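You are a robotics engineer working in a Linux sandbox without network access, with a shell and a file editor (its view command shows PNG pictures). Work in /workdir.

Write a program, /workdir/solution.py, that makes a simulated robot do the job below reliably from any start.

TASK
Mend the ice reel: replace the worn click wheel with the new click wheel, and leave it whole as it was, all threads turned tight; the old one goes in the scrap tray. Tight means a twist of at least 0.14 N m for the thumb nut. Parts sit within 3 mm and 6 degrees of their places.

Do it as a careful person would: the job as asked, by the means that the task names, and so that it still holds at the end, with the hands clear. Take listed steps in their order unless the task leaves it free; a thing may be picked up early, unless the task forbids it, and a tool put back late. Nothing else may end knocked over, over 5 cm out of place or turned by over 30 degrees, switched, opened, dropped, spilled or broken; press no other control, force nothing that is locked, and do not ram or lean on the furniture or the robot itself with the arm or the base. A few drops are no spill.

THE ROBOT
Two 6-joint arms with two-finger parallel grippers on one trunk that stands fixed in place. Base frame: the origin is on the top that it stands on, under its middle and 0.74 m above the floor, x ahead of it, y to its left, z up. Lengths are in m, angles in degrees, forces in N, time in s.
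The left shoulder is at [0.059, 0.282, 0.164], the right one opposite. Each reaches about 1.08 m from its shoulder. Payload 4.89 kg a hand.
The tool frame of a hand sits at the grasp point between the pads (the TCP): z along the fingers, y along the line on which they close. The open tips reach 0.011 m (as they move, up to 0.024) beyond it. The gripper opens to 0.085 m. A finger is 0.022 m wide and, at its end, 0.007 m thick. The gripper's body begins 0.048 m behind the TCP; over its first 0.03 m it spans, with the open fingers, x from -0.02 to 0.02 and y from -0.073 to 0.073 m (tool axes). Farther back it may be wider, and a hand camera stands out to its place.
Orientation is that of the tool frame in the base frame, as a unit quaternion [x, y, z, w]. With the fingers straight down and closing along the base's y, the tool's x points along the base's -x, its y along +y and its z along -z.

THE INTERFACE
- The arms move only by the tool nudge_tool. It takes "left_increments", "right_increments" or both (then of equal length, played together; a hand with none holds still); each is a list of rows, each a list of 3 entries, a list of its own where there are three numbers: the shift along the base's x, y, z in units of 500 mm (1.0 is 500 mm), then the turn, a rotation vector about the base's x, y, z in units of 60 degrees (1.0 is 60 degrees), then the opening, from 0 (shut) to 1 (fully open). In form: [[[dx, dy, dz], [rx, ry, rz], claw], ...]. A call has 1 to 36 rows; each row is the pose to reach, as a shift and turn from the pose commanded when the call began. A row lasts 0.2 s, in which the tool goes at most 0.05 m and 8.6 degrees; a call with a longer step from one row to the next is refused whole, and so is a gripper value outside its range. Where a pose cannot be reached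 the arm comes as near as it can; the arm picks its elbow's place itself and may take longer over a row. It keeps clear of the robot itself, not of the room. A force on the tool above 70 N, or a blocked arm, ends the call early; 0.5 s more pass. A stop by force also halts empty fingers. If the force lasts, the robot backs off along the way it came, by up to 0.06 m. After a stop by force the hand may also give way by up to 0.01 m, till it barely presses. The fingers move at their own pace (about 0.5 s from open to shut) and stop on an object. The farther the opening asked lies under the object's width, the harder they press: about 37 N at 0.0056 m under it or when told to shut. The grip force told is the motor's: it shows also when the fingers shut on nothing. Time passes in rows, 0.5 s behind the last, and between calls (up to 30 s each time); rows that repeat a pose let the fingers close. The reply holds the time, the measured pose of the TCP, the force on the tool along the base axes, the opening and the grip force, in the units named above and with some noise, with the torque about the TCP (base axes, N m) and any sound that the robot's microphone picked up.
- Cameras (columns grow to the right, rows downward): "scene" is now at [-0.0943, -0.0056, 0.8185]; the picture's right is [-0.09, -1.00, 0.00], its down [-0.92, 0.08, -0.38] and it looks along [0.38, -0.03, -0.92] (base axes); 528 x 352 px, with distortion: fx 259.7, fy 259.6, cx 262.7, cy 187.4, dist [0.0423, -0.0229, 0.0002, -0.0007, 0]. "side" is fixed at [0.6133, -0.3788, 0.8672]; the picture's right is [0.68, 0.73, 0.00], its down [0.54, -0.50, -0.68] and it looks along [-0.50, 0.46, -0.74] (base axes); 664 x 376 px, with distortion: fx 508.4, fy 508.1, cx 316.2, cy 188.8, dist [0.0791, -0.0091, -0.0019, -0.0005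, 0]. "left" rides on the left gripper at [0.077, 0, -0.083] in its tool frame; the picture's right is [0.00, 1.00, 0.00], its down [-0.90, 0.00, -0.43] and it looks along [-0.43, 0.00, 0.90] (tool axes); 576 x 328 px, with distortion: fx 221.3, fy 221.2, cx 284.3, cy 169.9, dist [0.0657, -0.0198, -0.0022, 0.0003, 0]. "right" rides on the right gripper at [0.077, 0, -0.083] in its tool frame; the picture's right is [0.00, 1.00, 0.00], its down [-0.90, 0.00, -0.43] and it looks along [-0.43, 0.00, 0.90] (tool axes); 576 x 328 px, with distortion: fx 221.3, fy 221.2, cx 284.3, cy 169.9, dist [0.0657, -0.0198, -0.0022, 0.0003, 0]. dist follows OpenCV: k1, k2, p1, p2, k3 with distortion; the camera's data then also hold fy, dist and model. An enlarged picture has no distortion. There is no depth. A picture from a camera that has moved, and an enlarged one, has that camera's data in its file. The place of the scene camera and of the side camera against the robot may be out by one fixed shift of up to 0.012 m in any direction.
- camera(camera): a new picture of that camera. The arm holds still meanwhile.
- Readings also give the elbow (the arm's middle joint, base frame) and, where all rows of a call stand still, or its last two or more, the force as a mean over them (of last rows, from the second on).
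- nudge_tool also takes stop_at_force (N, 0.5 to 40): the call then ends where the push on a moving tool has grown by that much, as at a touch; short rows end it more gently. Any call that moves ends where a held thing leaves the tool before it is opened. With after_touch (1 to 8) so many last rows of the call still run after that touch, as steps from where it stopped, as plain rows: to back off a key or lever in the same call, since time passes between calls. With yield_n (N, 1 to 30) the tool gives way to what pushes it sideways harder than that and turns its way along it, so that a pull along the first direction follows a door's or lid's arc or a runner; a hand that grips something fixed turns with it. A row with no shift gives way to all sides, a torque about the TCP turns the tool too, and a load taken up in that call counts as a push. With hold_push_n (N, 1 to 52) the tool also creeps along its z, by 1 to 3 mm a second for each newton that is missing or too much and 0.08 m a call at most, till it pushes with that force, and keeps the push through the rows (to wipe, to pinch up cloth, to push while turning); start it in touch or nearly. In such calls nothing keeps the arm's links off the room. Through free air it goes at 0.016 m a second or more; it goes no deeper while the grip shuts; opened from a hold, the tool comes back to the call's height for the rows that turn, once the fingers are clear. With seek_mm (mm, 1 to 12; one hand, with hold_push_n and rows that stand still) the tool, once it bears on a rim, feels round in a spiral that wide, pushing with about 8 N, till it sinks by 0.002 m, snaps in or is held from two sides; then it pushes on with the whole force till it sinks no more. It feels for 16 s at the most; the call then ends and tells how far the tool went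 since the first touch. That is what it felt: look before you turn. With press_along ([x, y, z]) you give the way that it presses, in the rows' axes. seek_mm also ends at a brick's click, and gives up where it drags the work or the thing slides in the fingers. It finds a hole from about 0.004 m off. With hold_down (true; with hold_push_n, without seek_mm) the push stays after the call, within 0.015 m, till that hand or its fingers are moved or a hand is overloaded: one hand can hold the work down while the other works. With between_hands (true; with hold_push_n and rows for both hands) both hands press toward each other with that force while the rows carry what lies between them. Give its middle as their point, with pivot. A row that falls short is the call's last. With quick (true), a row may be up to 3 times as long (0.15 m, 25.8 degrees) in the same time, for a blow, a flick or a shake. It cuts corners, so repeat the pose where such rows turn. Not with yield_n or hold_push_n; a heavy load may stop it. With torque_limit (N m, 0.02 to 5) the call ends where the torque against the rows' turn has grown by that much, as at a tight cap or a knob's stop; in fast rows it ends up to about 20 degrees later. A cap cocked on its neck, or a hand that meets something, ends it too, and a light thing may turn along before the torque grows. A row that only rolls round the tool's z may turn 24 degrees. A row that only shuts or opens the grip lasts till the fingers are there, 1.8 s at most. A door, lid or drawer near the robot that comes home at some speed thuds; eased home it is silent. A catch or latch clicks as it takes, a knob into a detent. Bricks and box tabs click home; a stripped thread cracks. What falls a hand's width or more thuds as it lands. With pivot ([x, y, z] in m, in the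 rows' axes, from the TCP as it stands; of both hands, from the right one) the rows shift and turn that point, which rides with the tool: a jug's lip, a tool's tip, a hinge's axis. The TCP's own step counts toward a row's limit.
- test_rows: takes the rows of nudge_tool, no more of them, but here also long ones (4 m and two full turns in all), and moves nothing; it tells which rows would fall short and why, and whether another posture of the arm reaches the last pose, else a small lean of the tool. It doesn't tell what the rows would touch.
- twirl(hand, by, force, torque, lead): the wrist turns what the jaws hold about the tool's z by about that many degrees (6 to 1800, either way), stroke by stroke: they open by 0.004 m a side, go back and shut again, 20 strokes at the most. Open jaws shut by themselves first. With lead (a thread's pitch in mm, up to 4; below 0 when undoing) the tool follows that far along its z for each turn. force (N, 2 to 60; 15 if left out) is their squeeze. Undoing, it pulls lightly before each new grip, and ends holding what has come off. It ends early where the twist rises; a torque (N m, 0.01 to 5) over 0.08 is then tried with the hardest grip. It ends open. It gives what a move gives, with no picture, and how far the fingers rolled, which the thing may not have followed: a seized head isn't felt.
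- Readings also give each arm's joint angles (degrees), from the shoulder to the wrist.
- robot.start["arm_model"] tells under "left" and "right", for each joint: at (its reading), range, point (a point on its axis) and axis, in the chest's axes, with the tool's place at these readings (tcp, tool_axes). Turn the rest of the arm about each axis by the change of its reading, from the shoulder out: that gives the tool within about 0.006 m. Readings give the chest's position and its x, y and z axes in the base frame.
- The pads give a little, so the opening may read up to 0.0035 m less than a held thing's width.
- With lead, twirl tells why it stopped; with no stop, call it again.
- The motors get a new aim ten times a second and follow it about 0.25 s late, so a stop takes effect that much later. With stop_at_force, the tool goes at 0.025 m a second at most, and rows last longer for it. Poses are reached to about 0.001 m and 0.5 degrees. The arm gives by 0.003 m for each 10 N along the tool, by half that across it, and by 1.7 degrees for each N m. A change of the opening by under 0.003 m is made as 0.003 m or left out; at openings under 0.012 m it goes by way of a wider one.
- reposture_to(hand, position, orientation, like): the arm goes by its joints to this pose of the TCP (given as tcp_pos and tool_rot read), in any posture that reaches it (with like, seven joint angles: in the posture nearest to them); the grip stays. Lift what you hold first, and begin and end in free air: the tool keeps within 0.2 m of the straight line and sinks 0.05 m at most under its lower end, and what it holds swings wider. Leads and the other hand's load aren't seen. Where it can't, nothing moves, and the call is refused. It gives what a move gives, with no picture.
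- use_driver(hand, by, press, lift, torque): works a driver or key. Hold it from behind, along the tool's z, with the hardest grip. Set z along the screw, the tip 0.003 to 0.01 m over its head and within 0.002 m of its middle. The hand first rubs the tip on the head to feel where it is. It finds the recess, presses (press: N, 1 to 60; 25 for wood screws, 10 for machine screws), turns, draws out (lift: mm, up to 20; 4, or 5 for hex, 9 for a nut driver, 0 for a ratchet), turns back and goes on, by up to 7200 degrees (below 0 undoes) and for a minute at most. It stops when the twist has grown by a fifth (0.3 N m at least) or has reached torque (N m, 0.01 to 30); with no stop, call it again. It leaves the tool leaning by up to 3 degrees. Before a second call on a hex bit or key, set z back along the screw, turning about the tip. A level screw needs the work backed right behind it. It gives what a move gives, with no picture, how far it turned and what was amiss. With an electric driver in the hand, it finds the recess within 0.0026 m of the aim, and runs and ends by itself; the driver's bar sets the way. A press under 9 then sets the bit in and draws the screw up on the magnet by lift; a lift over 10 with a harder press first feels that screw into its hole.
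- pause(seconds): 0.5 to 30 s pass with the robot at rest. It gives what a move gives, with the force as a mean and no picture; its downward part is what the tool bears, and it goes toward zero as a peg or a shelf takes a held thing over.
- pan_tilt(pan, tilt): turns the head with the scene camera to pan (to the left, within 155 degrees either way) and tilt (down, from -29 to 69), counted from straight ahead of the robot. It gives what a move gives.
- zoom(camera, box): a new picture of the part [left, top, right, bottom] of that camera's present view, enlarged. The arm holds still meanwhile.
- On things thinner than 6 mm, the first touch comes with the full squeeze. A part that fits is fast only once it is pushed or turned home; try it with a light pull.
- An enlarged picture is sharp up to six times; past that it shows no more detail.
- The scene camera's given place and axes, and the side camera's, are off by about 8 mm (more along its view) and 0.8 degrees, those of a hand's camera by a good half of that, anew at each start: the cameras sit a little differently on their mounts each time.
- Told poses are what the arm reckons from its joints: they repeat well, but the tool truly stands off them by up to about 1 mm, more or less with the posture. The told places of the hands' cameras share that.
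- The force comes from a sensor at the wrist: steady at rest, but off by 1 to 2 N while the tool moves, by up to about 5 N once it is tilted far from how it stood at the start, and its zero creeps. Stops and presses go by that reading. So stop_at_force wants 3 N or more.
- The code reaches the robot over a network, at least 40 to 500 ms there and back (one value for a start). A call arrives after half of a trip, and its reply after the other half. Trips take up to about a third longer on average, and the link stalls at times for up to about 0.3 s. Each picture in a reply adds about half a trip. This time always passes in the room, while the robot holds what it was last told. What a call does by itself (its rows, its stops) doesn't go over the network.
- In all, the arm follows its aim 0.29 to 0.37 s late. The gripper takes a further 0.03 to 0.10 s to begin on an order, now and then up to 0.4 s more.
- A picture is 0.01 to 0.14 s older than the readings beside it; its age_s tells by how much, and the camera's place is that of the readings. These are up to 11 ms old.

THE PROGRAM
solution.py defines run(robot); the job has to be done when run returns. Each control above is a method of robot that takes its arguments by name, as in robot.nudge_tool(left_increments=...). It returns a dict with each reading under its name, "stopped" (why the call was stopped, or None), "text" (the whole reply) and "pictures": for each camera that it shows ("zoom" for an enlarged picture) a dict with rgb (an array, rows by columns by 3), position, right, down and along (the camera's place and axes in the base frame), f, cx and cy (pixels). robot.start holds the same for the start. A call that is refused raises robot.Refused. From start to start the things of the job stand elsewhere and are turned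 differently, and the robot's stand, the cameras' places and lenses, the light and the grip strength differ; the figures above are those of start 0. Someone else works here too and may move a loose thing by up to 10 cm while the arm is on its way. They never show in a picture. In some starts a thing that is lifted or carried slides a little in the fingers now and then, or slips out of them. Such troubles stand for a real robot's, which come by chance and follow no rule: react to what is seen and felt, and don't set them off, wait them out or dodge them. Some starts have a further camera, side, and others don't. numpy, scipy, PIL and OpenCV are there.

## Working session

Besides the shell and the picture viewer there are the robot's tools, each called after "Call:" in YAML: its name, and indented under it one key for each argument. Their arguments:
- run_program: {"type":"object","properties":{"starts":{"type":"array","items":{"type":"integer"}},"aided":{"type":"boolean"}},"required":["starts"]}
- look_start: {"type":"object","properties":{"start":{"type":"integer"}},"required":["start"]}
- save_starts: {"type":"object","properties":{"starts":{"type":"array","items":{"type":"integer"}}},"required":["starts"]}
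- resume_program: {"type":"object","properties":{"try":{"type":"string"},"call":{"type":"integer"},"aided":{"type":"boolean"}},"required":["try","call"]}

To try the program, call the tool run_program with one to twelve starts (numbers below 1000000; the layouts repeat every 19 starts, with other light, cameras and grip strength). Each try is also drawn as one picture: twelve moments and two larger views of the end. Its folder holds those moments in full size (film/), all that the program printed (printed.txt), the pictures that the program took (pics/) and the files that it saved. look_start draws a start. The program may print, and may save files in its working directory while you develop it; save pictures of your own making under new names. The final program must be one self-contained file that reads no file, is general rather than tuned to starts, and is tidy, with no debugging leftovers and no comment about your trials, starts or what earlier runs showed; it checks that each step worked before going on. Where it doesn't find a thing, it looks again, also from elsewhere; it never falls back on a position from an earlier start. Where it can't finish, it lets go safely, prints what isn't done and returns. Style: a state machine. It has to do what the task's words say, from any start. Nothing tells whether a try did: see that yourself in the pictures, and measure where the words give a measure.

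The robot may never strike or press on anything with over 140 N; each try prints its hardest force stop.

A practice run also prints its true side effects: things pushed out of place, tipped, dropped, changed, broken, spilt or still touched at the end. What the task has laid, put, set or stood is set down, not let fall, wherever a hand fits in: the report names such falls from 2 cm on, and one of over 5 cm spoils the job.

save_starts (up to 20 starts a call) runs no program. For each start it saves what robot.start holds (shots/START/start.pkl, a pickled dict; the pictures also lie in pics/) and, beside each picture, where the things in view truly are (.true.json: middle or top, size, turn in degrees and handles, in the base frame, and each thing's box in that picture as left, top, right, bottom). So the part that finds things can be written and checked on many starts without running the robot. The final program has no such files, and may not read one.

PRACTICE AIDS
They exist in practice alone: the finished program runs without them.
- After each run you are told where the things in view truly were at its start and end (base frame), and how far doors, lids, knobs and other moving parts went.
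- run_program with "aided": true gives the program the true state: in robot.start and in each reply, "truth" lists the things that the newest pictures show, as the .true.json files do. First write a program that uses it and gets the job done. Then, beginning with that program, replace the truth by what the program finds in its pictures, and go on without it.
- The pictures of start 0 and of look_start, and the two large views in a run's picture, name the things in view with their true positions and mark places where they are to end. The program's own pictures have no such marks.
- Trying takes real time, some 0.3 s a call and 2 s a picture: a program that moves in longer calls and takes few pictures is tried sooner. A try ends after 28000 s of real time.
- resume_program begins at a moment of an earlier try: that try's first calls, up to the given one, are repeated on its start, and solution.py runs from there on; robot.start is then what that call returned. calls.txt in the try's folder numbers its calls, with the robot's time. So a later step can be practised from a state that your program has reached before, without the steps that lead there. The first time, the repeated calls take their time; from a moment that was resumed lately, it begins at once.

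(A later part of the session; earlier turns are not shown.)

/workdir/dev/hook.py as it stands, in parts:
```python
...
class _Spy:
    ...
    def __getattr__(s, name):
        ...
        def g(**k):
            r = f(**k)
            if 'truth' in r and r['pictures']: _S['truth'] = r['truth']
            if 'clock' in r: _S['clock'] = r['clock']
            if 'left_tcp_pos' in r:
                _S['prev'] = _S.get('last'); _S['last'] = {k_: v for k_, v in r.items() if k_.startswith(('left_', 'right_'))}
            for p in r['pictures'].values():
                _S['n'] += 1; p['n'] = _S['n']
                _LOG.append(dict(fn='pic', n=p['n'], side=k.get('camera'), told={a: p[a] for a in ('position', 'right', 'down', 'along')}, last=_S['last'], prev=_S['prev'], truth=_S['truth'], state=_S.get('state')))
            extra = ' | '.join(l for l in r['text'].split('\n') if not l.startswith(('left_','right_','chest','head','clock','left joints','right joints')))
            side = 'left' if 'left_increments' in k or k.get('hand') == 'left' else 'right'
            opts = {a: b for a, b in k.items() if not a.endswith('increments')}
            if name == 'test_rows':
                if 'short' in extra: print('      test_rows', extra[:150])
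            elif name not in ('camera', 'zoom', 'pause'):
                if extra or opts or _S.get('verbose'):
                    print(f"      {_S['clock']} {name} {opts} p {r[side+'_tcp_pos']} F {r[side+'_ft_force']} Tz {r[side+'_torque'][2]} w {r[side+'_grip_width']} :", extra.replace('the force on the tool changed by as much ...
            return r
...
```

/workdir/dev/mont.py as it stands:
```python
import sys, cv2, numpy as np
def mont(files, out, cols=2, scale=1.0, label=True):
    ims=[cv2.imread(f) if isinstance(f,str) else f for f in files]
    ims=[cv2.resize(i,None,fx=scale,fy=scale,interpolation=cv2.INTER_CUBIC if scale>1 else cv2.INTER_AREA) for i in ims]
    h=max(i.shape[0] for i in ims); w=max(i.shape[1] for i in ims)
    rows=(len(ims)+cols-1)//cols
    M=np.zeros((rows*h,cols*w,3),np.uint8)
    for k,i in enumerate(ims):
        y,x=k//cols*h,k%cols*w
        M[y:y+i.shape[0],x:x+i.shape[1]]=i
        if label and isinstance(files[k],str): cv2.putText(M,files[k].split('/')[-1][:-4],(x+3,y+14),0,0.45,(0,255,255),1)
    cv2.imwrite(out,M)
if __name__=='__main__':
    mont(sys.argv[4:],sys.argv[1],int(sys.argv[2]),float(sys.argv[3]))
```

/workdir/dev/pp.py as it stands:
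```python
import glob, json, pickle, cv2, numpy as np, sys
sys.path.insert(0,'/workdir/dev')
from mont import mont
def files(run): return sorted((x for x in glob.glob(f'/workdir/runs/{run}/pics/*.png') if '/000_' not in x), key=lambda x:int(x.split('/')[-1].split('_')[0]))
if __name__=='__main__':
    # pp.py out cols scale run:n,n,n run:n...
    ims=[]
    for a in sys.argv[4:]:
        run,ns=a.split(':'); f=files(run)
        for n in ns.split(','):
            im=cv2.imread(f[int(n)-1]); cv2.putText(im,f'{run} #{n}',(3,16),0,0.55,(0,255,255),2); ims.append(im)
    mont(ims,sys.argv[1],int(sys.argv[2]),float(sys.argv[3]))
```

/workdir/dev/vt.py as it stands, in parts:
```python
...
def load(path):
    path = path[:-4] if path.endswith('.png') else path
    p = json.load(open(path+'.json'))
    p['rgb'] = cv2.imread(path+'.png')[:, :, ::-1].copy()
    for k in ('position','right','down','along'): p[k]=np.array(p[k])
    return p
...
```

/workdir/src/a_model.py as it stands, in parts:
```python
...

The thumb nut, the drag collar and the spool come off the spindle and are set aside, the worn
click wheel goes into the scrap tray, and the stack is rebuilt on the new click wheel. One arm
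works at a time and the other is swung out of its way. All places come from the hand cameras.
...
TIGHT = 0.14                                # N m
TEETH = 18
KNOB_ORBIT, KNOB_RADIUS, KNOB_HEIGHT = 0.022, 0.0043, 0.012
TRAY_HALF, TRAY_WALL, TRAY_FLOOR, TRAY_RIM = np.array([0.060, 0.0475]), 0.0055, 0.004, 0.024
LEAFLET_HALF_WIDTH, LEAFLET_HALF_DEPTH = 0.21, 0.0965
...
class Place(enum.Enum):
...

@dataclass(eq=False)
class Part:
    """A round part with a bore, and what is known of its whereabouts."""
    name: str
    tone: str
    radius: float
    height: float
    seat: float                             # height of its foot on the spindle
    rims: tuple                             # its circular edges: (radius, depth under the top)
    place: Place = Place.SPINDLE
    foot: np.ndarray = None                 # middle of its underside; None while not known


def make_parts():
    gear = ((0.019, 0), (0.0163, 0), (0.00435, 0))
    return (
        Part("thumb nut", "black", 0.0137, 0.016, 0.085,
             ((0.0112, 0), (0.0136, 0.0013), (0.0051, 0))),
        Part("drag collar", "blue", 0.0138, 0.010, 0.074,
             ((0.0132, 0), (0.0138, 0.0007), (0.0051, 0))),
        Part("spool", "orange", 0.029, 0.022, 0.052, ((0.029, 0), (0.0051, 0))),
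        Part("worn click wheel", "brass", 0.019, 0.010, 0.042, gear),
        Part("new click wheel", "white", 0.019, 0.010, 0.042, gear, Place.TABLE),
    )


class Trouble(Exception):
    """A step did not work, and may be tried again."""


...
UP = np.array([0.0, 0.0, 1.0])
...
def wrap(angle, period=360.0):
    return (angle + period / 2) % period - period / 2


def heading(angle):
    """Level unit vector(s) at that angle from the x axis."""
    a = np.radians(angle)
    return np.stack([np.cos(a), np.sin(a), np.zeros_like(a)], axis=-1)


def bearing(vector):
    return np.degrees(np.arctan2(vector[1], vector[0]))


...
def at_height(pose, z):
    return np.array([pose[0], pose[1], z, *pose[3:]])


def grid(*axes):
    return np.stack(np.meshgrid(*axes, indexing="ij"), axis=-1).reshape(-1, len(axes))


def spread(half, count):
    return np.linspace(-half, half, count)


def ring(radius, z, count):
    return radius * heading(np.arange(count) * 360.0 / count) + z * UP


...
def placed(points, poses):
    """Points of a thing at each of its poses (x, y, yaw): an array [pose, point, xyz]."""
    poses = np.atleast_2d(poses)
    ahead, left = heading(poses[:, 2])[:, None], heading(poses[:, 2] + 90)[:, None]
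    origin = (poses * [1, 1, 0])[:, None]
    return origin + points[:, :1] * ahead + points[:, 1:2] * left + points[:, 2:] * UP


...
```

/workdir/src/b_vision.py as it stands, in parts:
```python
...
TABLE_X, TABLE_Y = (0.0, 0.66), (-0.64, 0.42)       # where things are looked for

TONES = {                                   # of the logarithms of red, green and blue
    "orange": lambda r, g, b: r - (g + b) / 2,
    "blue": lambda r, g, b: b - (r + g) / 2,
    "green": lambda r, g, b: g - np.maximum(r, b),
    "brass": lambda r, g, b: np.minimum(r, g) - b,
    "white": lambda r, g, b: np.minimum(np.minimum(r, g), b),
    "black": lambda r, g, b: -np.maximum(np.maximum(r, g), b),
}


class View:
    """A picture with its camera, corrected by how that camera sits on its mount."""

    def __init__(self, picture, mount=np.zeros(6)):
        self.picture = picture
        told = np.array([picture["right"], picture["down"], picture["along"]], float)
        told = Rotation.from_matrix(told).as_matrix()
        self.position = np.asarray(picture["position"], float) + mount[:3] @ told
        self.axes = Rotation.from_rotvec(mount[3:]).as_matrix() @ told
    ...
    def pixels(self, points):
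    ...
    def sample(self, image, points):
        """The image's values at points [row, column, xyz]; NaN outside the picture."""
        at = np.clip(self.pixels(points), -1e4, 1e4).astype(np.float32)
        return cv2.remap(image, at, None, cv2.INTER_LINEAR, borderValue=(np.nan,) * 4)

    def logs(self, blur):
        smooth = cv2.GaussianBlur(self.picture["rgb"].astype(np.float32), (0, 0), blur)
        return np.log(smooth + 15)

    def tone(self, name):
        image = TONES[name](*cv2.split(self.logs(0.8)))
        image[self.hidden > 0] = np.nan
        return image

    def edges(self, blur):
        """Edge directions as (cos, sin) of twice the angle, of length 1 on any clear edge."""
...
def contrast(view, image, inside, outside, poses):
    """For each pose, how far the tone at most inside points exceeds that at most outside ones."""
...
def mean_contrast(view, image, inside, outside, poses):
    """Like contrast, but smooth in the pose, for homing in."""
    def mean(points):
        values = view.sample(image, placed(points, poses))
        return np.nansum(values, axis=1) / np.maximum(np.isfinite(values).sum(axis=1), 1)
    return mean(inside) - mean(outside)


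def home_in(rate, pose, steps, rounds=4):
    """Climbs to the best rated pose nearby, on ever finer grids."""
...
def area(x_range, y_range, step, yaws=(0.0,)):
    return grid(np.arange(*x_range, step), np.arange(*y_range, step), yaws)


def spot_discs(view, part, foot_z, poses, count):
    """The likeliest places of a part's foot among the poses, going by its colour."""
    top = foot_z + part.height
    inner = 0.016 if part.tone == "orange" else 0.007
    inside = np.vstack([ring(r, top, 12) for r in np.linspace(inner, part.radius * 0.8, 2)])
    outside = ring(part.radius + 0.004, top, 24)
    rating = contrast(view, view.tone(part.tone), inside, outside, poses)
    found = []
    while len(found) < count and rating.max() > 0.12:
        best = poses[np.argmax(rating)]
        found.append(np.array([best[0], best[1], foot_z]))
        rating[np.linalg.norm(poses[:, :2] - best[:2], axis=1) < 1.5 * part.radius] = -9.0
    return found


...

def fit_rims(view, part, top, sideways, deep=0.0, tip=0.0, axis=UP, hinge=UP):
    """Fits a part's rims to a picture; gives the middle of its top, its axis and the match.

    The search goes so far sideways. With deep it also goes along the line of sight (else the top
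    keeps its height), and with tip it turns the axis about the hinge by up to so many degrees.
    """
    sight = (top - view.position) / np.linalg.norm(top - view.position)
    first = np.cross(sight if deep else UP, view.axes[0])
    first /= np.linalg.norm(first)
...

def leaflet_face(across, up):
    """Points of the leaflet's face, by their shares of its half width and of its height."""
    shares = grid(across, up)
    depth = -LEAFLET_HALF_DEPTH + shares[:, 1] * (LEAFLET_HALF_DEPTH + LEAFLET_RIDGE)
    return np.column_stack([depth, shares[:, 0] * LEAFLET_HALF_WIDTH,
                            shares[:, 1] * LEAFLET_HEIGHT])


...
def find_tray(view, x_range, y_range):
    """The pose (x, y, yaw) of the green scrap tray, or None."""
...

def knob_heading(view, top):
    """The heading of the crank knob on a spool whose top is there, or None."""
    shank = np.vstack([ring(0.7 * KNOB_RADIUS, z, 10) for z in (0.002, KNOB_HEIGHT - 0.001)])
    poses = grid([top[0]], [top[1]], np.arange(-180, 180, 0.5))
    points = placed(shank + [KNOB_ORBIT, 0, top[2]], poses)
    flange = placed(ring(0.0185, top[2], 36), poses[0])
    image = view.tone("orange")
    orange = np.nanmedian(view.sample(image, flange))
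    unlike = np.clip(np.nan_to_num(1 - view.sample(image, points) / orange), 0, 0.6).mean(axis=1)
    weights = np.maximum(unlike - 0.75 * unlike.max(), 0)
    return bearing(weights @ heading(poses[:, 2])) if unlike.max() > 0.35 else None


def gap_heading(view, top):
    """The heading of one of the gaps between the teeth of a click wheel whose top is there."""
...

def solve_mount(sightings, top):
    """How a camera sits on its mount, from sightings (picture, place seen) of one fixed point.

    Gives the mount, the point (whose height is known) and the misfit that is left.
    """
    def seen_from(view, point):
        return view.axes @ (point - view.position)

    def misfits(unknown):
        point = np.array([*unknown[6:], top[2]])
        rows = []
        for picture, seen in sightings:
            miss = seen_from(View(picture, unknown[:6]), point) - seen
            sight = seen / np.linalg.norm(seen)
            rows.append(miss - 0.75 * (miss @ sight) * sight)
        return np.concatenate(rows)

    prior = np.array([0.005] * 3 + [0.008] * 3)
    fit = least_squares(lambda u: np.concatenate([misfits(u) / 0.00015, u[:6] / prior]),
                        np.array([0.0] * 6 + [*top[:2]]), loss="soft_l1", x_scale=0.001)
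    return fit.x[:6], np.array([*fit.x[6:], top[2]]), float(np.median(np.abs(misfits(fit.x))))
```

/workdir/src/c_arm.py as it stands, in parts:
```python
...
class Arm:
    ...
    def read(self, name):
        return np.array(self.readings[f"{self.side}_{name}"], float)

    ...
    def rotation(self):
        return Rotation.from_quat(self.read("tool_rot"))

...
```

View /workdir/pics/m1.png

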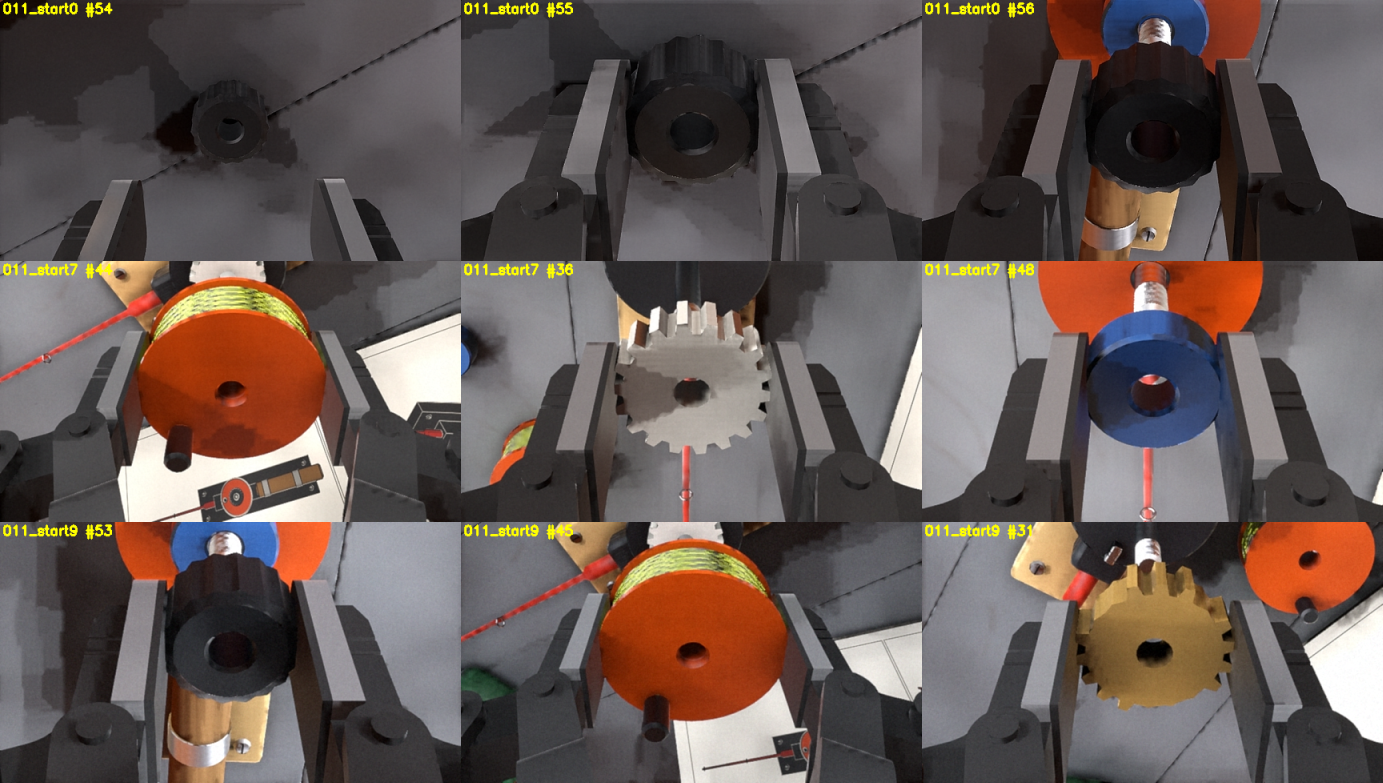

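```bash
cd /workdir && cat > dev/ds.py <<'E'
# dataset of views from logs
import sys, glob, json, pickle, cv2, numpy as np, os
sys.path.insert(0,'/workdir/dev')
from pp import files
from mont import mont
exec(open('/workdir/src/a_model.py').read()); exec(open('/workdir/src/b_vision.py').read())
np.set_printoptions(precision=4, suppress=True, linewidth=200)
PARTS={p.name:p for p in make_parts()}
TN={'spool':'reel spool'}
class Shot:
    def view(s):
        p=json.load(open(s.file[:-4]+'.json')); p['rgb']=cv2.imread(s.file)[...,::-1].copy()
        v=View(p); v.position=s.pos; v.axes=s.axes
        v.hidden=np.unpackbits(s.hid)[:v.hidden.size].reshape(v.hidden.shape).copy()
        return v
    def true(s,name):
        for t in s.truth or []:
            if t['name']==TN.get(name,name) and ('centre' in t or name=='scrap tray'):
                return np.array(t.get('centre',t.get('top'))),t['yaw'],t.get('tilt')
    @property
    def tcp(s): return np.array(s.last[s.side+'_tcp_pos'])
    @property
    def rot(s): return Rotation.from_quat(s.last[s.side+'_tool_rot'])
    @property
    def width(s): return s.last[s.side+'_grip_width']
def shots(pattern):
    out=[]
    for d in sorted(glob.glob('/workdir/runs/'+pattern)):
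        run=d.split('/')[-1]
        if not os.path.exists(d+'/log.pkl'): continue
        L=pickle.load(open(d+'/log.pkl','rb')); f=files(run)
        pics={e['n']:e for e in L if e['fn']=='pic'}
        for e in L:
            if e['fn']!='view': continue
            s=Shot(); s.run=run; s.n=e['n']; s.file=f[s.n-1]; s.pos=e['pos']; s.axes=e['axes']; s.hid=e['hidden']; s.mount=e['mount']
            q=pics[s.n]; s.truth=q['truth']; s.state=q['state']; s.side=q['side']; s.last=q['last']; s.prev=q['prev']; s.told=q['told']
            s.zoom='zoom' in s.file
            s.calls=[c for c in L if c.get('n')==s.n and c['fn'] not in('pic','view')]
            out.append(s)
    return out
E
cat > dev/t2.py <<'E'
exec(open('/workdir/dev/ds.py').read())
S=shots('011_*')
d=np.array([s.tcp-np.array(s.prev[s.side+'_tcp_pos']) for s in S]); print('creep between move end and pause: rms',np.sqrt((d**2).mean(0))*1000,'p90',np.percentile(abs(d),90,axis=0)*1000)
ims=[]
for name in ('thumb nut','drag collar','spool','new click wheel'):
    part=PARTS[name]; maps=[]
    rs=np.arange(0.003,part.radius+0.002,0.0001); ds=np.arange(-0.002,part.height+0.002,0.0002)
    for s in S:
        t=s.true(name)
        if t is None or not s.zoom or not s.mount.any(): continue
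        c=[c for c in s.calls if c['fn']=='fit_rims' and c['a'][0]==name]
        if not c or s.state not in('grasp','tighten','fit') : continue
        if abs(t[0][2]-(part.seat+part.height/2+(0.006 if name=='spool' else 0)))>0.0011: continue
        top=np.array([*c[0]['a'][1][:2],part.seat+part.height])
        v=s.view(); e=v.edges(1.2)
        turn=np.linspace(0,2*np.pi,90,endpoint=False)
        sp=np.stack([np.cos(turn),np.sin(turn),0*turn],-1)
        m=[]
        for dd in ds:
            pts=top-dd*UP+rs[:,None,None]*sp
            px=v.pixels(pts); tg=np.roll(px,-1,1)-np.roll(px,1,1); tw=2*np.arctan2(tg[...,0],-tg[...,1])
            sn=np.nan_to_num(v.sample(e,pts)); m.append(np.maximum(sn[...,0]*np.cos(tw)+sn[...,1]*np.sin(tw),-0.1).mean(1))
        maps.append(m)
    M=np.mean(maps,0); print(name,len(maps))
    from scipy.ndimage import maximum_filter
    pk=np.argwhere((M==maximum_filter(M,5))&(M>0.2))
    print('  ',[(round(rs[j]*1000,1),round(ds[i]*1000,1),round(float(M[i,j]),2)) for i,j in sorted(pk,key=lambda k:-M[k[0],k[1]])[:9]])
E
python3 dev/t2.py | sed -e 's/np.float64//g'
```

```text
creep between move end and pause: rms [0.0593 0.0608 0.0929] p90 [0.1 0.1 0.2]
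thumb nut 5
   [((5.1), (0.2), 0.41), ((11.2), (0.6), 0.41), ((4.4), (1.6), 0.4), ((13.6), (1.4), 0.34), ((13.9), (14.8), 0.28), ((13.4), (16.4), 0.27), ((3.7), (2.6), 0.26), ((14.4), (17.2), 0.26), ((3.0), (4.8), 0.25)]
drag collar 17
   [((13.4), (-0.8), 0.46), ((14.1), (0.4), 0.46), ((4.3), (0.0), 0.31), ((14.3), (8.6), 0.31), ((3.8), (1.8), 0.26), ((15.7), (4.0), 0.25)]
spool 17
   [((28.9), (-0.2), 0.52), ((5.3), (-0.2), 0.35), ((29.3), (22.0), 0.29), ((27.8), (18.0), 0.23)]
new click wheel 5
   [((4.2), (0.4), 0.22)]
```

```bash
cd /workdir && cp -r src src_v1 && python3 - <<'E'
p='src/a_model.py'; s=open(p).read()
a=s.index('@dataclass(eq=False)'); b=s.index('class Trouble')
s=s[:a]+'''@dataclass(eq=False)
class Part:
    """A round part with a bore, and what is known of its whereabouts."""
    name: str
    tone: str
    radius: float
    height: float
    seat: float                             # height of its foot on the spindle
    rims: tuple                             # its circular edges: (radius, depth under the top)
    toothed: bool = False
    place: Place = Place.SPINDLE
    foot: np.ndarray = None                 # middle of its underside; None while not known


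def make_parts():
    bore = ((0.0043, 0),)
    return (
        Part("thumb nut", "black", 0.0137, 0.016, 0.085,
             ((0.0136, 0.0013), (0.0112, 0), (0.0051, 0), (0.0043, 0.001))),
        Part("drag collar", "blue", 0.014, 0.011, 0.074,
             ((0.014, 0.0008), (0.0133, 0), (0.0051, 0), (0.0043, 0.0008))),
        Part("spool", "red", 0.029, 0.022, 0.052, ((0.029, 0), (0.0052, 0))),
        Part("worn click wheel", "yellow", 0.019, 0.010, 0.042, bore, True),
        Part("new click wheel", "white", 0.019, 0.010, 0.042, bore, True, Place.TABLE),
    )


'''+s[b:]
s=s.replace('TEETH = 18\n','''TOOTH_PITCH = 20.0
TOOTH = ((-3.5, 0.0163), (3.5, 0.0163), (6.4, 0.019), (13.6, 0.019), (16.5, 0.0163))  # gap, tooth
''')
open(p,'w').write(s)

p='src/b_vision.py'; s=open(p).read()
a=s.index('TONES = {'); b=s.index('class View')
s=s[:a]+'''TONES = {                                   # of the logarithms of red, green and blue
    "red": lambda r, g, b: r - g,
    "yellow": lambda r, g, b: np.minimum(r, g) - b,
    "green": lambda r, g, b: g - np.maximum(r, b),
    "blue": lambda r, g, b: b - r,
    "white": lambda r, g, b: np.minimum(np.minimum(r, g), b),
    "black": lambda r, g, b: -np.maximum(np.maximum(r, g), b),
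}


'''+s[b:]
s=s.replace('''        image = TONES[name](*cv2.split(self.logs(0.8)))
''','''        image = TONES[name](*cv2.split(self.logs(0.8)))
        if name not in ("white", "black"):
            image = np.maximum(image, min(np.median(image), 0.2))
''')
a=s.index('def spot_discs'); b=s.index('def leaflet_face')
s=s[:a]+'''def peaks(poses, rating, floor, apart, count):
    """The best rated poses above a floor, no two of them closer than so far."""
    rating, found = rating.copy(), []
    while len(found) < count and rating.max() > floor:
        found.append(poses[np.argmax(rating)])
        rating[np.linalg.norm(poses[:, :2] - found[-1][:2], axis=1) < apart] = -np.inf
    return found


def spot_discs(view, part, foot_z, poses, count):
    """The likeliest places of a part's foot among the poses, going by its colour."""
    top = foot_z + part.height
    inside = np.vstack([ring(share * part.radius, top, 12) for share in (0.55, 0.8)])
    outside = ring(part.radius + 0.004, top, 24)
    rating = contrast(view, view.tone(part.tone), inside, outside, poses)
    return [at_height(pose, foot_z) for pose in peaks(poses, rating, 0.08, 1.5 * part.radius, count)]


def edge_marks(part):
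    """Short strokes along a part's edges, from the middle of its top: [stroke, end, xyz]."""
    lines = []
    for radius, depth in part.rims:
        lines.append(ring(radius, -depth, 60 if radius > 0.01 else 24))
    if part.toothed:
        corners = np.array([radius * heading(start + angle)
                            for start in np.arange(0, 360, TOOTH_PITCH) for angle, radius in TOOTH])
        lines.append(np.delete(corners, np.s_[len(TOOTH) - 1::len(TOOTH)], axis=0))
    marks = []
    for line in lines:
        along = np.roll(line, -1, axis=0) - line
        middle = line + along / 2
        marks.append(np.stack([middle - along / 20, middle + along / 20], axis=1))
    return np.vstack(marks)


def slides(*shifts):
    return [[*shift, 0, 0, 0] for shift in shifts]


def turns(*rotations):
    return [[0, 0, 0, *rotation] for rotation in rotations]


def level(reach):
    """The freedom to lie anywhere so far round a place, at one height."""
    return slides((reach, 0, 0), (0, reach, 0))


@dataclass
class Fit:
    """Where a picture shows a part."""
    view: View
    foot: np.ndarray
    axis: np.ndarray
    spin: float                             # heading of a gap between the teeth
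    match: float

    @property
    def tilt(self):
        return np.degrees(np.arccos(min(self.axis[2], 1.0)))


def fit_part(view, part, foot, freedoms):
    """Lays a part's edges on those of a picture, starting upright with its foot there.

    Each freedom is the largest shift and turn (a rotation vector) to try, either way.
    """
    freedoms = np.array(freedoms + (turns(TOOTH_PITCH / 2 * UP) if part.toothed else []), float)
    marks, count = edge_marks(part), len(freedoms)

    def shape(params):
        change = params @ freedoms
        return (foot + part.height * UP + change[:, :3],
                Rotation.from_rotvec(change[:, 3:], degrees=True).as_matrix())

    def strokes(params):
        tops, rotations = shape(params)
        points = tops[:, None] + marks.reshape(-1, 3) @ rotations.transpose(0, 2, 1)
        ends = view.pixels(points).reshape(len(params), -1, 2, 2)
        along = ends[:, :, 1] - ends[:, :, 0]
        return ends.mean(axis=2), along / np.linalg.norm(along, axis=2, keepdims=True)

    def match(edges, params):
        at, along = strokes(params)
        seen = np.nan_to_num(pick(edges, at))
        x, y = along[..., 0], along[..., 1]
        return np.maximum(seen[..., 0] * (y * y - x * x) - seen[..., 1] * 2 * x * y, -0.1).mean(axis=1)

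    at, along = strokes(np.vstack([np.zeros(count), 0.01 * np.eye(count)]))
    shift = (at[1:] - at[0]) / 0.01
    across = shift[..., 0] * along[0, :, 1] - shift[..., 1] * along[0, :, 0]
    metric = across @ across.T / len(marks)         # squared pixels that the edges move
    reaches, step = np.sqrt(np.diag(metric)), 1.5
    while np.prod(2 * np.round(reaches / step) + 1) > 8000:
        step *= 1.15
    coarse = grid(*[spread(1.0 if n else 0.0, 2 * int(n) + 1) for n in np.round(reaches / step)])
    blurred, sharp = view.edges(max(1.2, 0.8 * step)), view.edges(1.2)
    rating = np.concatenate([match(blurred, c) for c in np.array_split(coarse, 8) if len(c)])

    values, vectors = np.linalg.eigh(metric + 4 * step ** 2 * np.eye(count))
    pattern = grid(*[[0, -1, 1]] * count) / np.sqrt(values) @ vectors.T
    best, best_match = None, -1.0
    for params in [np.zeros(count), *coarse[np.argsort(-rating)[:6]]]:
        stride = step / 2
        while stride > 0.1:
            tried = np.clip(params + stride * pattern, -1.2, 1.2)
            matches = match(blurred if stride > 1.5 else sharp, tried)
            if matches.max() < matches[0] + 1e-4:
                stride /= 2
            params = tried[np.argmax(matches)]
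        if matches.max() > best_match:
            best, best_match = params, float(matches.max())
    (top,), (rotation,) = shape(best[None])
    return Fit(view, top - part.height * rotation[:, 2], rotation[:, 2], bearing(rotation[:, 0]),
               best_match)


def find_rod(view):
    """The spindle's place and the heading of the rod's tip (x, y, yaw), or None.

    It goes by the red spool, the tan board under it and the thin red blank.
    """
    red, tan = view.tone("red"), view.tone("yellow")
    flange = np.vstack([ring(radius, 0.074, 16) for radius in (0.019, 0.025)])
    round_flange = ring(0.035, 0.074, 16)
    lengths = np.r_[np.linspace(-0.148, -0.05, 8), 0.06, 0.073]
    board = grid(lengths, [-0.027, -0.02, 0.02, 0.027], [0.013])
    round_board = np.vstack([grid(lengths, [-0.05, -0.04, 0.04, 0.05], [0.006]),
                             grid([0.09, 0.1], [-0.024, -0.014, 0.014, 0.024], [0.006])])
    blank = grid(np.linspace(0.09, 0.20, 24), [0.0], [0.03])
    round_blank = grid(np.linspace(0.09, 0.20, 12), [-0.008, 0.008], [0.03])

    def rate(poses):
        return (mean_contrast(view, red, flange, round_flange, poses)
                + mean_contrast(view, tan, board, round_board, poses)
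                + mean_contrast(view, red, blank, round_blank, poses))

    places = area(TABLE_X, TABLE_Y, 0.006)
    spools = peaks(places, mean_contrast(view, red, flange, round_flange, places), 0.1, 0.03, 8)
    if not spools:
        return None
    poses = np.vstack([grid([x], [y], np.arange(-180, 180, 3.0)) for x, y, _ in spools])
    rating = contrast(view, tan, board, round_board, poses)
    pose = home_in(rate, poses[np.argmax(rating + rate(poses))], (0.002, 0.002, 1.0))
    whole = np.isfinite(view.sample(tan, placed(board, pose))).mean() > 0.85
    return pose if whole and contrast(view, tan, board, round_board, pose[None])[0] > 0.1 else None


'''+s[b:]
a=s.index('def knob_heading'); b=s.index('def solve_mount')
s=s[:a]+'''def knob_heading(view, top):
    """The heading of the crank knob on a spool whose top is there, or None."""
    def mean(tone, points):
        values = view.sample(view.tone(tone), placed(points + [KNOB_ORBIT, 0, top[2]], poses))
        return np.nan_to_num(values, nan=np.nanmedian(values)).mean(axis=1)

    poses = grid([top[0]], [top[1]], np.arange(-180, 180, 0.5))
    base, end = (ring(0.8 * KNOB_RADIUS, z, 12) for z in (0.0005, KNOB_HEIGHT))
    rating = mean("black", base) + mean("black", end) - mean("red", base)
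    weights = np.maximum(rating - rating.max() + 0.1 * (rating.max() - np.median(rating)), 0)
    return bearing(weights @ heading(poses[:, 2])) if rating.max() > np.median(rating) + 0.8 else None


'''+s[b:]
s=s.replace('''        at = np.clip(self.pixels(points), -1e4, 1e4).astype(np.float32)
        return cv2.remap(image, at, None, cv2.INTER_LINEAR, borderValue=(np.nan,) * 4)
''','''        return pick(image, self.pixels(points))
''')
s=s.replace('''class View:''','''def pick(image, pixels):
    """The image's values at pixels [row, column, xy]; NaN outside the picture."""
    at = np.clip(pixels, -1e4, 1e4).astype(np.float32)
    return cv2.remap(image, at, None, cv2.INTER_LINEAR, borderValue=(np.nan,) * 4)


class View:''')
s=s.replace('''        """The image's values at points [row, column, xyz]; NaN outside the picture."""
''','')
open(p,'w').write(s)
E
cat > dev/t3.py <<'E'
exec(open('/workdir/dev/ds.py').read())
import time
S=shots(sys.argv[1] if len(sys.argv)>1 else '011_*')
print('--- rod')
for s in S:
    if s.zoom or s.state!='survey': continue
    t0=time.time(); r=find_rod(s.view()); t=s.true('spool')
    print(s.run[4:],s.n,None if r is None else (np.round((r[:2]-t[0][:2])*1000,1) if t else r, round(wrap(r[2]+90),1)),end='; ')
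print(time.time()-t0)
print('--- knob')
for s in S:
    t=s.true('spool')
    c=[c for c in s.calls if c['fn'] in('fit_rims','fit_part') and c['a'][0]=='spool']
    if not s.zoom or not c or s.state in('survey','calibrate') or t is None: continue
    top=c[-1]['r'][0] if c[-1]['fn']=='fit_rims' else c[-1]['r'][0]+0.022*UP
    k=knob_heading(s.view(),top)
    print(None if k is None else round(wrap(k-t[1]),1),end=' ')
print('\n--- tray')
for s in S:
    t=s.true('scrap tray')
    if s.zoom or t is None: continue
    r=find_tray(s.view(),TABLE_X,TABLE_Y)
    print(s.run[9:],s.n,s.state[:3],None if r is None else (np.round((r[:2]-t[0][:2])*1000).astype(int).tolist(), round(wrap(r[2]-t[1],180))),end='; ')
E
python3 dev/t3.py | sed -e 's/np.float64//g' -e 's/array//g'
```

```text
--- rod
start0 1 (([-5.7,  0. ]), (0.6)); start0 2 (([-5.7,  0.3]), (0.6)); start0 7 (([-5.7,  0. ]), (0.6)); start0 10 (([-3., -2.]), (0.8)); start1 1 (([ 0. , -7.2]), (-1.1)); start1 2 (([ 0. , -7.2]), (-1.1)); start1 5 (([ 0.3, -7.2]), (-1.2)); start11 1 (([-3.2,  2.5]), (-0.8)); start11 2 (([-3. ,  2.5]), (-0.9)); start11 4 (([-3. ,  2.5]), (-0.9)); start11 5 (([-5.5, -9.7]), (-0.6)); start11 7 (([-3.5,  9. ]), (-0.8)); start11 10 (([7.7, 1. ]), (-0.8)); start11 12 (([0.5, 0.5]), (-0.9)); start11 13 None; start11 16 (([-0.2,  5.8]), (-0.8)); start11 17 (([ -2., -11.]), (-0.9)); start11 18 None; start11 21 (([9. , 4.3]), (-0.6)); start11 24 (([ 2.5, -3.5]), (-1.0)); start11 26 None; start11 27 (([-3.,  3.]), (-0.8)); start11 28 (([-3.,  3.]), (-0.8)); start11 29 (([-5.3, -9.5]), (-0.8)); start11 31 (([-3.8,  8. ]), (-0.9)); start11 34 None; start11 36 (([-0.2,  1.5]), (-0.8)); start11 37 None; start11 40 (([-0.3,  6. ]), (-0.8)); start11 41 (([ -2.5, -12.2]), (-0.9)); start11 43 None; start5 1 (([5.3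, 6. ]), (-0.6)); start5 2 (([5.5, 6. ]), (-0.8)); start7 1 (([-1.5,  0.3]), (-0.1)); start7 2 (([-1.5,  0.5]), (-0.1)); start9 1 (([10.7, -2. ]), (-0.4)); start9 2 (([10.7, -2. ]), (-0.4)); 0.26834893226623535
--- knob
0.6 -2.0 0.2 1.5 1.5 -2.3 -2.8 3.7 6.3 8.3 -0.4 0.7 2.6 -1.3 -1.2 0.6 2.0 -1.9 -3.0 4.8 1.2 -0.6 -0.4 0.0 1.1 -0.8 -1.5 0.9 3.4 -1.5 -2.1 0.5 0.2 -1.9 -2.1 1.7 0.2 -0.6 0.1 0.9 0.5 -1.8 -0.3 0.2 
--- tray
0 1 sur ([-3, -1], 1); 0 2 sur ([-3, -1], 1); 0 7 sur ([-4, -1], 0); 0 10 sur ([0, 1], 1); 0 40 scr ([2, 2], 0); 1 1 sur ([-3, -7], -1); 1 2 sur ([-3, -7], -1); 1 5 sur ([-3, -7], -2); 1 35 scr ([-1, 1], 0); 1 36 scr ([-1, 1], -1); 1 40 scr ([1, 1], 0); 1 44 scr ([1, 0], 0); 1 48 scr ([0, 2], -1); 1 52 scr ([1, 2], -2); 1 56 scr ([0, 2], -1); 1 60 scr ([1, 0], 0); 1 64 scr ([0, 2], 0); 11 1 sur ([-7, -12], 2); 11 2 sur ([-7, -12], 2); 11 4 sur ([-7, -11], 2); 11 5 sur ([-10, -1], 0); 11 7 sur ([-8, -4], 0); 11 10 sur None; 11 12 sur ([-5, 8], 1); 11 13 sur ([-11, 7], 0); 11 16 sur ([-7, -1], 2); 11 17 sur None; 11 18 sur ([-10, -6], 0); 11 21 sur None; 11 24 sur ([-7, 13], -2); 11 26 sur ([-12, 7], 0); 11 27 sur ([-8, -12], 1); 11 28 sur ([-9, -10], 2); 11 29 sur ([-8, -1], 2); 11 31 sur ([-9, -5], 0); 11 34 sur None; 11 36 sur ([-5, 13], 2); 11 37 sur ([-10, 5], 0); 11 40 sur ([-6, -1], 1); 11 41 sur None; 11 43 sur ([-9, -6], 0); 11 73 scr ([-1, 0], 0); 11 74 scr ([-1, 1], 0); 5 1 sur ([3, 15], 0); 5 2 sur ([3, 15], 0); 5 32 scr ([-1, 3], 0); 5 33 scr ([-1, 3], 1); 5 45 loc None; 5 50 loc ([1, 8], 0); 5 55 loc None; 5 60 loc None; 7 1 sur ([-2, 0], 0); 7 2 sur ([-2, 0], 0); 7 32 scr ([0, 0], 0); 9 1 sur ([8, 6], 0); 9 2 sur ([8, 6], 0); 9 32 scr ([-1, -1], 0); 9 33 scr ([-2, -1], 0); 
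```

```bash
cd /workdir && python3 - <<'E'
p='src/b_vision.py'; s=open(p).read()
a=s.index('def knob_heading'); b=s.index('def solve_mount')
s=s[:a]+'''def knob_heading(view, foot):
    """The heading of the crank knob on a spool whose foot is there, or None."""
    def mean(tone, z):
        points = ring(0.8 * KNOB.radius, z, 12) + [KNOB_ORBIT, 0, foot[2] + KNOB.seat]
        values = view.sample(view.tone(tone), placed(points, poses))
        return np.nan_to_num(values, nan=np.nanmedian(values)).mean(axis=1)

    poses = grid([foot[0]], [foot[1]], np.arange(-180, 180, 1.0))
    rating = mean("black", 0.0005) + mean("black", KNOB.height) - mean("red", 0.0005)
    if not rating.max() > np.median(rating) + 0.8:
        return None
    rough = poses[np.argmax(rating), 2]
    fit = fit_part(view, KNOB, foot + KNOB_ORBIT * heading(rough) + KNOB.seat * UP,
                   slides(0.004 * heading(rough + 90), 0.0004 * heading(rough)))
    return bearing(fit.foot - foot)


'''+s[b:]
open(p,'w').write(s)
p='src/a_model.py'; s=open(p).read()
s=s.replace('KNOB_ORBIT, KNOB_RADIUS, KNOB_HEIGHT = 0.022, 0.0043, 0.012\n','KNOB_ORBIT = 0.022\n')
s=s.replace('''class Trouble''','''KNOB = Part("crank knob", "black", 0.0043, 0.012, 0.022, ((0.0043, 0.0005), (0.0043, 0.012)))


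class Trouble''')
open(p,'w').write(s)
E
cat > dev/t4.py <<'E'
exec(open('/workdir/dev/ds.py').read())
import time
S=shots('011_*')
print('--- knob')
for s in S:
    t=s.true('spool')
    c=[c for c in s.calls if c['fn'] in('fit_rims','fit_part') and c['a'][0]=='spool']
    if not s.zoom or not c or s.state in('survey','calibrate') or t is None: continue
    k=knob_heading(s.view(),c[-1]['r'][0]-0.022*UP)
    print(None if k is None else round(wrap(k-t[1]),1),end=' ')
print('\n--- held')
rows={}
for s in S:
    c=[c for c in s.calls if c['fn']=='fit_rims']
    if len(c)!=2 or 'deep' not in c[1]['k'] or s.state=='calibrate': continue
    part=PARTS[c[0]['a'][0]]; t=s.true(part.name); foot=c[0]['a'][1]-part.height*UP
    x,y,z=s.rot.as_matrix().T; v=s.view(); t0=time.time()
    f0=fit_part(v,part,foot,slides(0.008*x,0.0005*y))
    f1=fit_part(v,part,foot,slides(0.008*x,0.0005*y,0.008*z)+turns(16*y))
    d=lambda f: np.round(s.rot.inv().apply(f.foot-foot)*1000,1)
    tc=t[0]-(part.height/2+(0.006 if part.name=='spool' else 0))*UP
    rows.setdefault(part.name,[]).append(f"{s.run[4:]} {s.n} fix {d(f0)[:2]} {f0.match:.2f} free {d(f1)} tilt {f1.tilt:.1f} {f1.match:.2f} true {np.round(s.rot.inv().apply(tc-foot)*1000,1)} {t[2]}"+(f" spin {wrap(f1.spin-t[1],20):.1f}" if part.toothed else '')+f" {time.time()-t0:.1f}s")
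for k,v in rows.items(): print(k); print('\n'.join(v))
E
python3 dev/t4.py | sed -e 's/np.float64//g' -e 's/array//g'
```

```text
--- knob
0.1 -0.9 -1.8 -0.9 -0.7 -0.6 -0.8 0.1 -1.2 -1.5 -1.2 -1.5 -0.3 -0.2 -1.0 -2.0 -1.9 -1.6 -1.1 -0.0 -0.7 -0.4 -1.1 -1.2 -1.4 -0.9 -0.9 -0.5 -0.4 -0.0 -0.4 -1.7 -1.5 -0.9 -0.6 -0.5 -1.5 -0.5 -1.3 -2.7 -2.1 -1.4 -1.0 -0.8 
--- held
thumb nut
start0 27 fix [-1.   0.2] 0.35 free [ 0.8  0.1 -2. ] tilt 0.3 0.42 true [ 0.5 -0.  -1.1] 1 0.8s
start0 56 fix [-2.9  0.2] 0.27 free [ 0.7  0.2 -3.8] tilt 0.7 0.39 true [ 0.   0.4 -2.3] 0 0.8s
start1 22 fix [-0.6 -0.2] 0.39 free [ 1.4 -0.3 -2. ] tilt 1.1 0.45 true [ 0.8 -0.  -0.8] 0 0.9s
start11 60 fix [-0.7 -0.2] 0.43 free [ 0.8 -0.2 -1.4] tilt 1.2 0.45 true [ 0.2  0.2 -0.5] 0 0.9s
start11 91 fix [ 0.1 -0.3] 0.39 free [ 0.5 -0.3 -0.6] tilt 0.1 0.40 true [-0.3 -0.7  0.2] 0 0.9s
start5 19 fix [-1.1  0.3] 0.36 free [ 0.8  0.2 -1.7] tilt 1.3 0.41 true [ 0.4 -0.2 -0.2] 0 0.8s
start5 71 fix [0.9 0.1] 0.37 free [ 1.3  0.1 -0.3] tilt 0.6 0.37 true [0.7 0.3 1. ] 0 0.8s
start7 19 fix [-1.2  0.1] 0.43 free [ 0.5  0.1 -1.7] tilt 0.8 0.46 true [-0.1  0.1 -0.4] 0 0.8s
start7 52 fix [-0.4  0.1] 0.38 free [-0.2  0.  -0.3] tilt 0.3 0.39 true [ 0.2  0.1 -0.2] 0 0.8s
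start9 19 fix [-1.4  0.3] 0.31 free [ 1.7 -0.1 -3.1] tilt 1.9 0.37 true [ 0.2 -0.2 -1.3] 0 0.8s
start9 53 fix [0.2 0.1] 0.38 free [ 2.3 -0.1 -2. ] tilt 1.9 0.41 true [-0.1  0.   0. ] 0 0.7s
drag collar
start0 31 fix [-0.2  0.1] 0.47 free [ 0.2  0.1 -0.5] tilt 0.1 0.48 true [-0.2 -0.3 -0.3] 0 0.8s
start0 52 fix [0.6 0.2] 0.48 free [ 1.2  0.1 -0.8] tilt 0.1 0.51 true [ 1.3 -0.  -0.4] 0 0.8s
start1 26 fix [ 0.  -0.2] 0.42 free [ 0.2 -0.1 -0.1] tilt 0.7 0.43 true [-0.3  0.1 -0.8] 0 0.8s
start11 64 fix [-0.2 -0.1] 0.48 free [ 0.4 -0.1 -0.7] tilt 0.4 0.49 true [ 0.4 -0.4 -0.1] 0 0.8s
start11 87 fix [0.3 0.1] 0.47 free [ 1.1  0.1 -1. ] tilt 0.9 0.48 true [ 1.3 -0.1 -0.3] 0 0.9s
start5 23 fix [-0.2  0.2] 0.46 free [ 0.7  0.2 -0.9] tilt 1.2 0.48 true [-0.5  0.3  0.2] 0 0.8s
start5 67 fix [0.3 0.2] 0.51 free [ 0.7  0.2 -0.4] tilt 0.6 0.51 true [ 0.6  0.3 -0.5] 0 0.9s
start7 23 fix [-0.   0.1] 0.48 free [ 0.5  0.1 -0.5] tilt 0.8 0.49 true [-0.4 -0.  -0.1] 0 0.9s
start7 48 fix [-0.6  0.1] 0.48 free [-0.   0.1 -0.6] tilt 0.4 0.49 true [-0.6 -0.1 -1.3] 0 0.8s
start9 23 fix [-0.5  0.1] 0.48 free [ 1.4  0.  -2.1] tilt 1.6 0.51 true [-0.4  0.5 -0.8] 0 0.9s
start9 49 fix [0.5 0.3] 0.50 free [ 0.9  0.2 -0.5] tilt 0.4 0.50 true [ 0.7  0.7 -0.3] 0 0.8s
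spool
start0 35 fix [-0.3  0. ] 0.54 free [ 0.2  0.  -0.6] tilt 0.3 0.57 true [-0.2 -0.1  0.1] 0 0.4s
start0 48 fix [0.3 0.3] 0.59 free [ 0.3  0.3 -0.1] tilt 0.0 0.60 true [0.2 0.1 0.3] 0 0.5s
start1 30 fix [-0.2 -0.1] 0.51 free [ 0.1 -0.1 -0.2] tilt 0.4 0.52 true [-0.6  0.1  0.1] 0 0.5s
start11 68 fix [ 0.5 -0.3] 0.52 free [ 0.5 -0.2  0.2] tilt 0.4 0.55 true [0.8 0.3 0.4] 0 0.4s
start11 83 fix [ 0.3 -0.1] 0.59 free [ 0.5 -0.1 -0.2] tilt 0.0 0.60 true [0.8 0.9 0.2] 0 0.5s
start5 27 fix [-0.   0.2] 0.50 free [0.1 0.3 0.1] tilt 0.6 0.55 true [-0.4 -0.  -0.1] 0 0.4s
start5 41 fix [-0.1  0.5] 0.55 free [ 0.7  0.5 -0.6] tilt 0.6 0.56 true [ 0.3 -0.4 -0.4] 0 0.5s
start7 27 fix [0.2 0.1] 0.51 free [-0.2  0.1  0.5] tilt 0.0 0.56 true [-0.4 -0.3  0.1] 0 0.5s
start7 44 fix [0.3 0.2] 0.55 free [ 0.4  0.2 -0.1] tilt 0.1 0.56 true [ 0.4 -0.4 -0.1] 0 0.4s
start9 27 fix [0.  0.1] 0.50 free [-0.7  0.1  0.8] tilt 0.4 0.53 true [-0.3  0.2  0. ] 0 0.5s
start9 45 fix [-0.1  0.1] 0.56 free [-0.   0.1 -0.1] tilt 0.1 0.56 true [ 0.3  0.4 -0.5] 0 0.4s
worn click wheel
start0 39 fix [0.1 0.2] 0.38 free [ 1.   0.1 -1.2] tilt 1.0 0.39 true [-0.5 -0.2 -0.1] 0 spin -3.3 0.9s
start1 34 fix [-0.2 -0. ] 0.41 free [ 0.1 -0.  -0.4] tilt 0.1 0.42 true [-0.8  0.3 -0.2] 0 spin -3.5 1.1s
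start11 72 fix [ 0.1 -0.1] 0.35 free [ 0.3 -0.1 -0.2] tilt 0.4 0.35 true [ 0.3  0.2 -0.1] 0 spin -2.8 0.9s
start5 31 fix [-0.3  0.3] 0.44 free [ 0.2  0.2 -0.4] tilt 0.7 0.45 true [-0.7  0.3  0.6] 0 spin -3.5 0.9s
start7 31 fix [0.1 0.1] 0.34 free [ 0.8  0.1 -0.7] tilt 0.9 0.35 true [-0.2 -0.2 -0.3] 0 spin -3.0 1.0s
start9 31 fix [0.1 0.2] 0.45 free [ 0.5  0.2 -0.4] tilt 0.7 0.46 true [0.2 0.1 0.6] 0 spin -3.8 1.0s
new click wheel
start0 44 fix [0.7 0.2] 0.47 free [ 1.1  0.1 -0.6] tilt 0.2 0.51 true [ 0.2 -0.2  0.4] 0 spin -3.6 1.0s
start11 79 fix [ 0.6 -0.2] 0.49 free [ 0.7 -0.1 -0.2] tilt 0.6 0.51 true [ 1.8 -0.6  0.4] 0 spin -3.0 0.9s
start5 37 fix [-0.3  0.3] 0.56 free [ 0.2  0.3 -0.6] tilt 0.2 0.58 true [ 0.5  0.4 -0. ] 0 spin -3.6 1.0s
start7 36 fix [-0.3  0.2] 0.48 free [ 0.2  0.2 -0.5] tilt 0.3 0.51 true [ 0.1  0.6 -0.4] 0 spin -3.0 0.8s
start7 40 fix [0.1 0.2] 0.51 free [ 0.9  0.2 -0.9] tilt 0.2 0.54 true [0.3 0.  0.2] 0 spin -2.7 0.9s
start9 41 fix [0.3 0.2] 0.55 free [ 0.5  0.2 -0.3] tilt 0.1 0.56 true [0.4 0.4 0.5] 0 spin -3.4 1.0s
```

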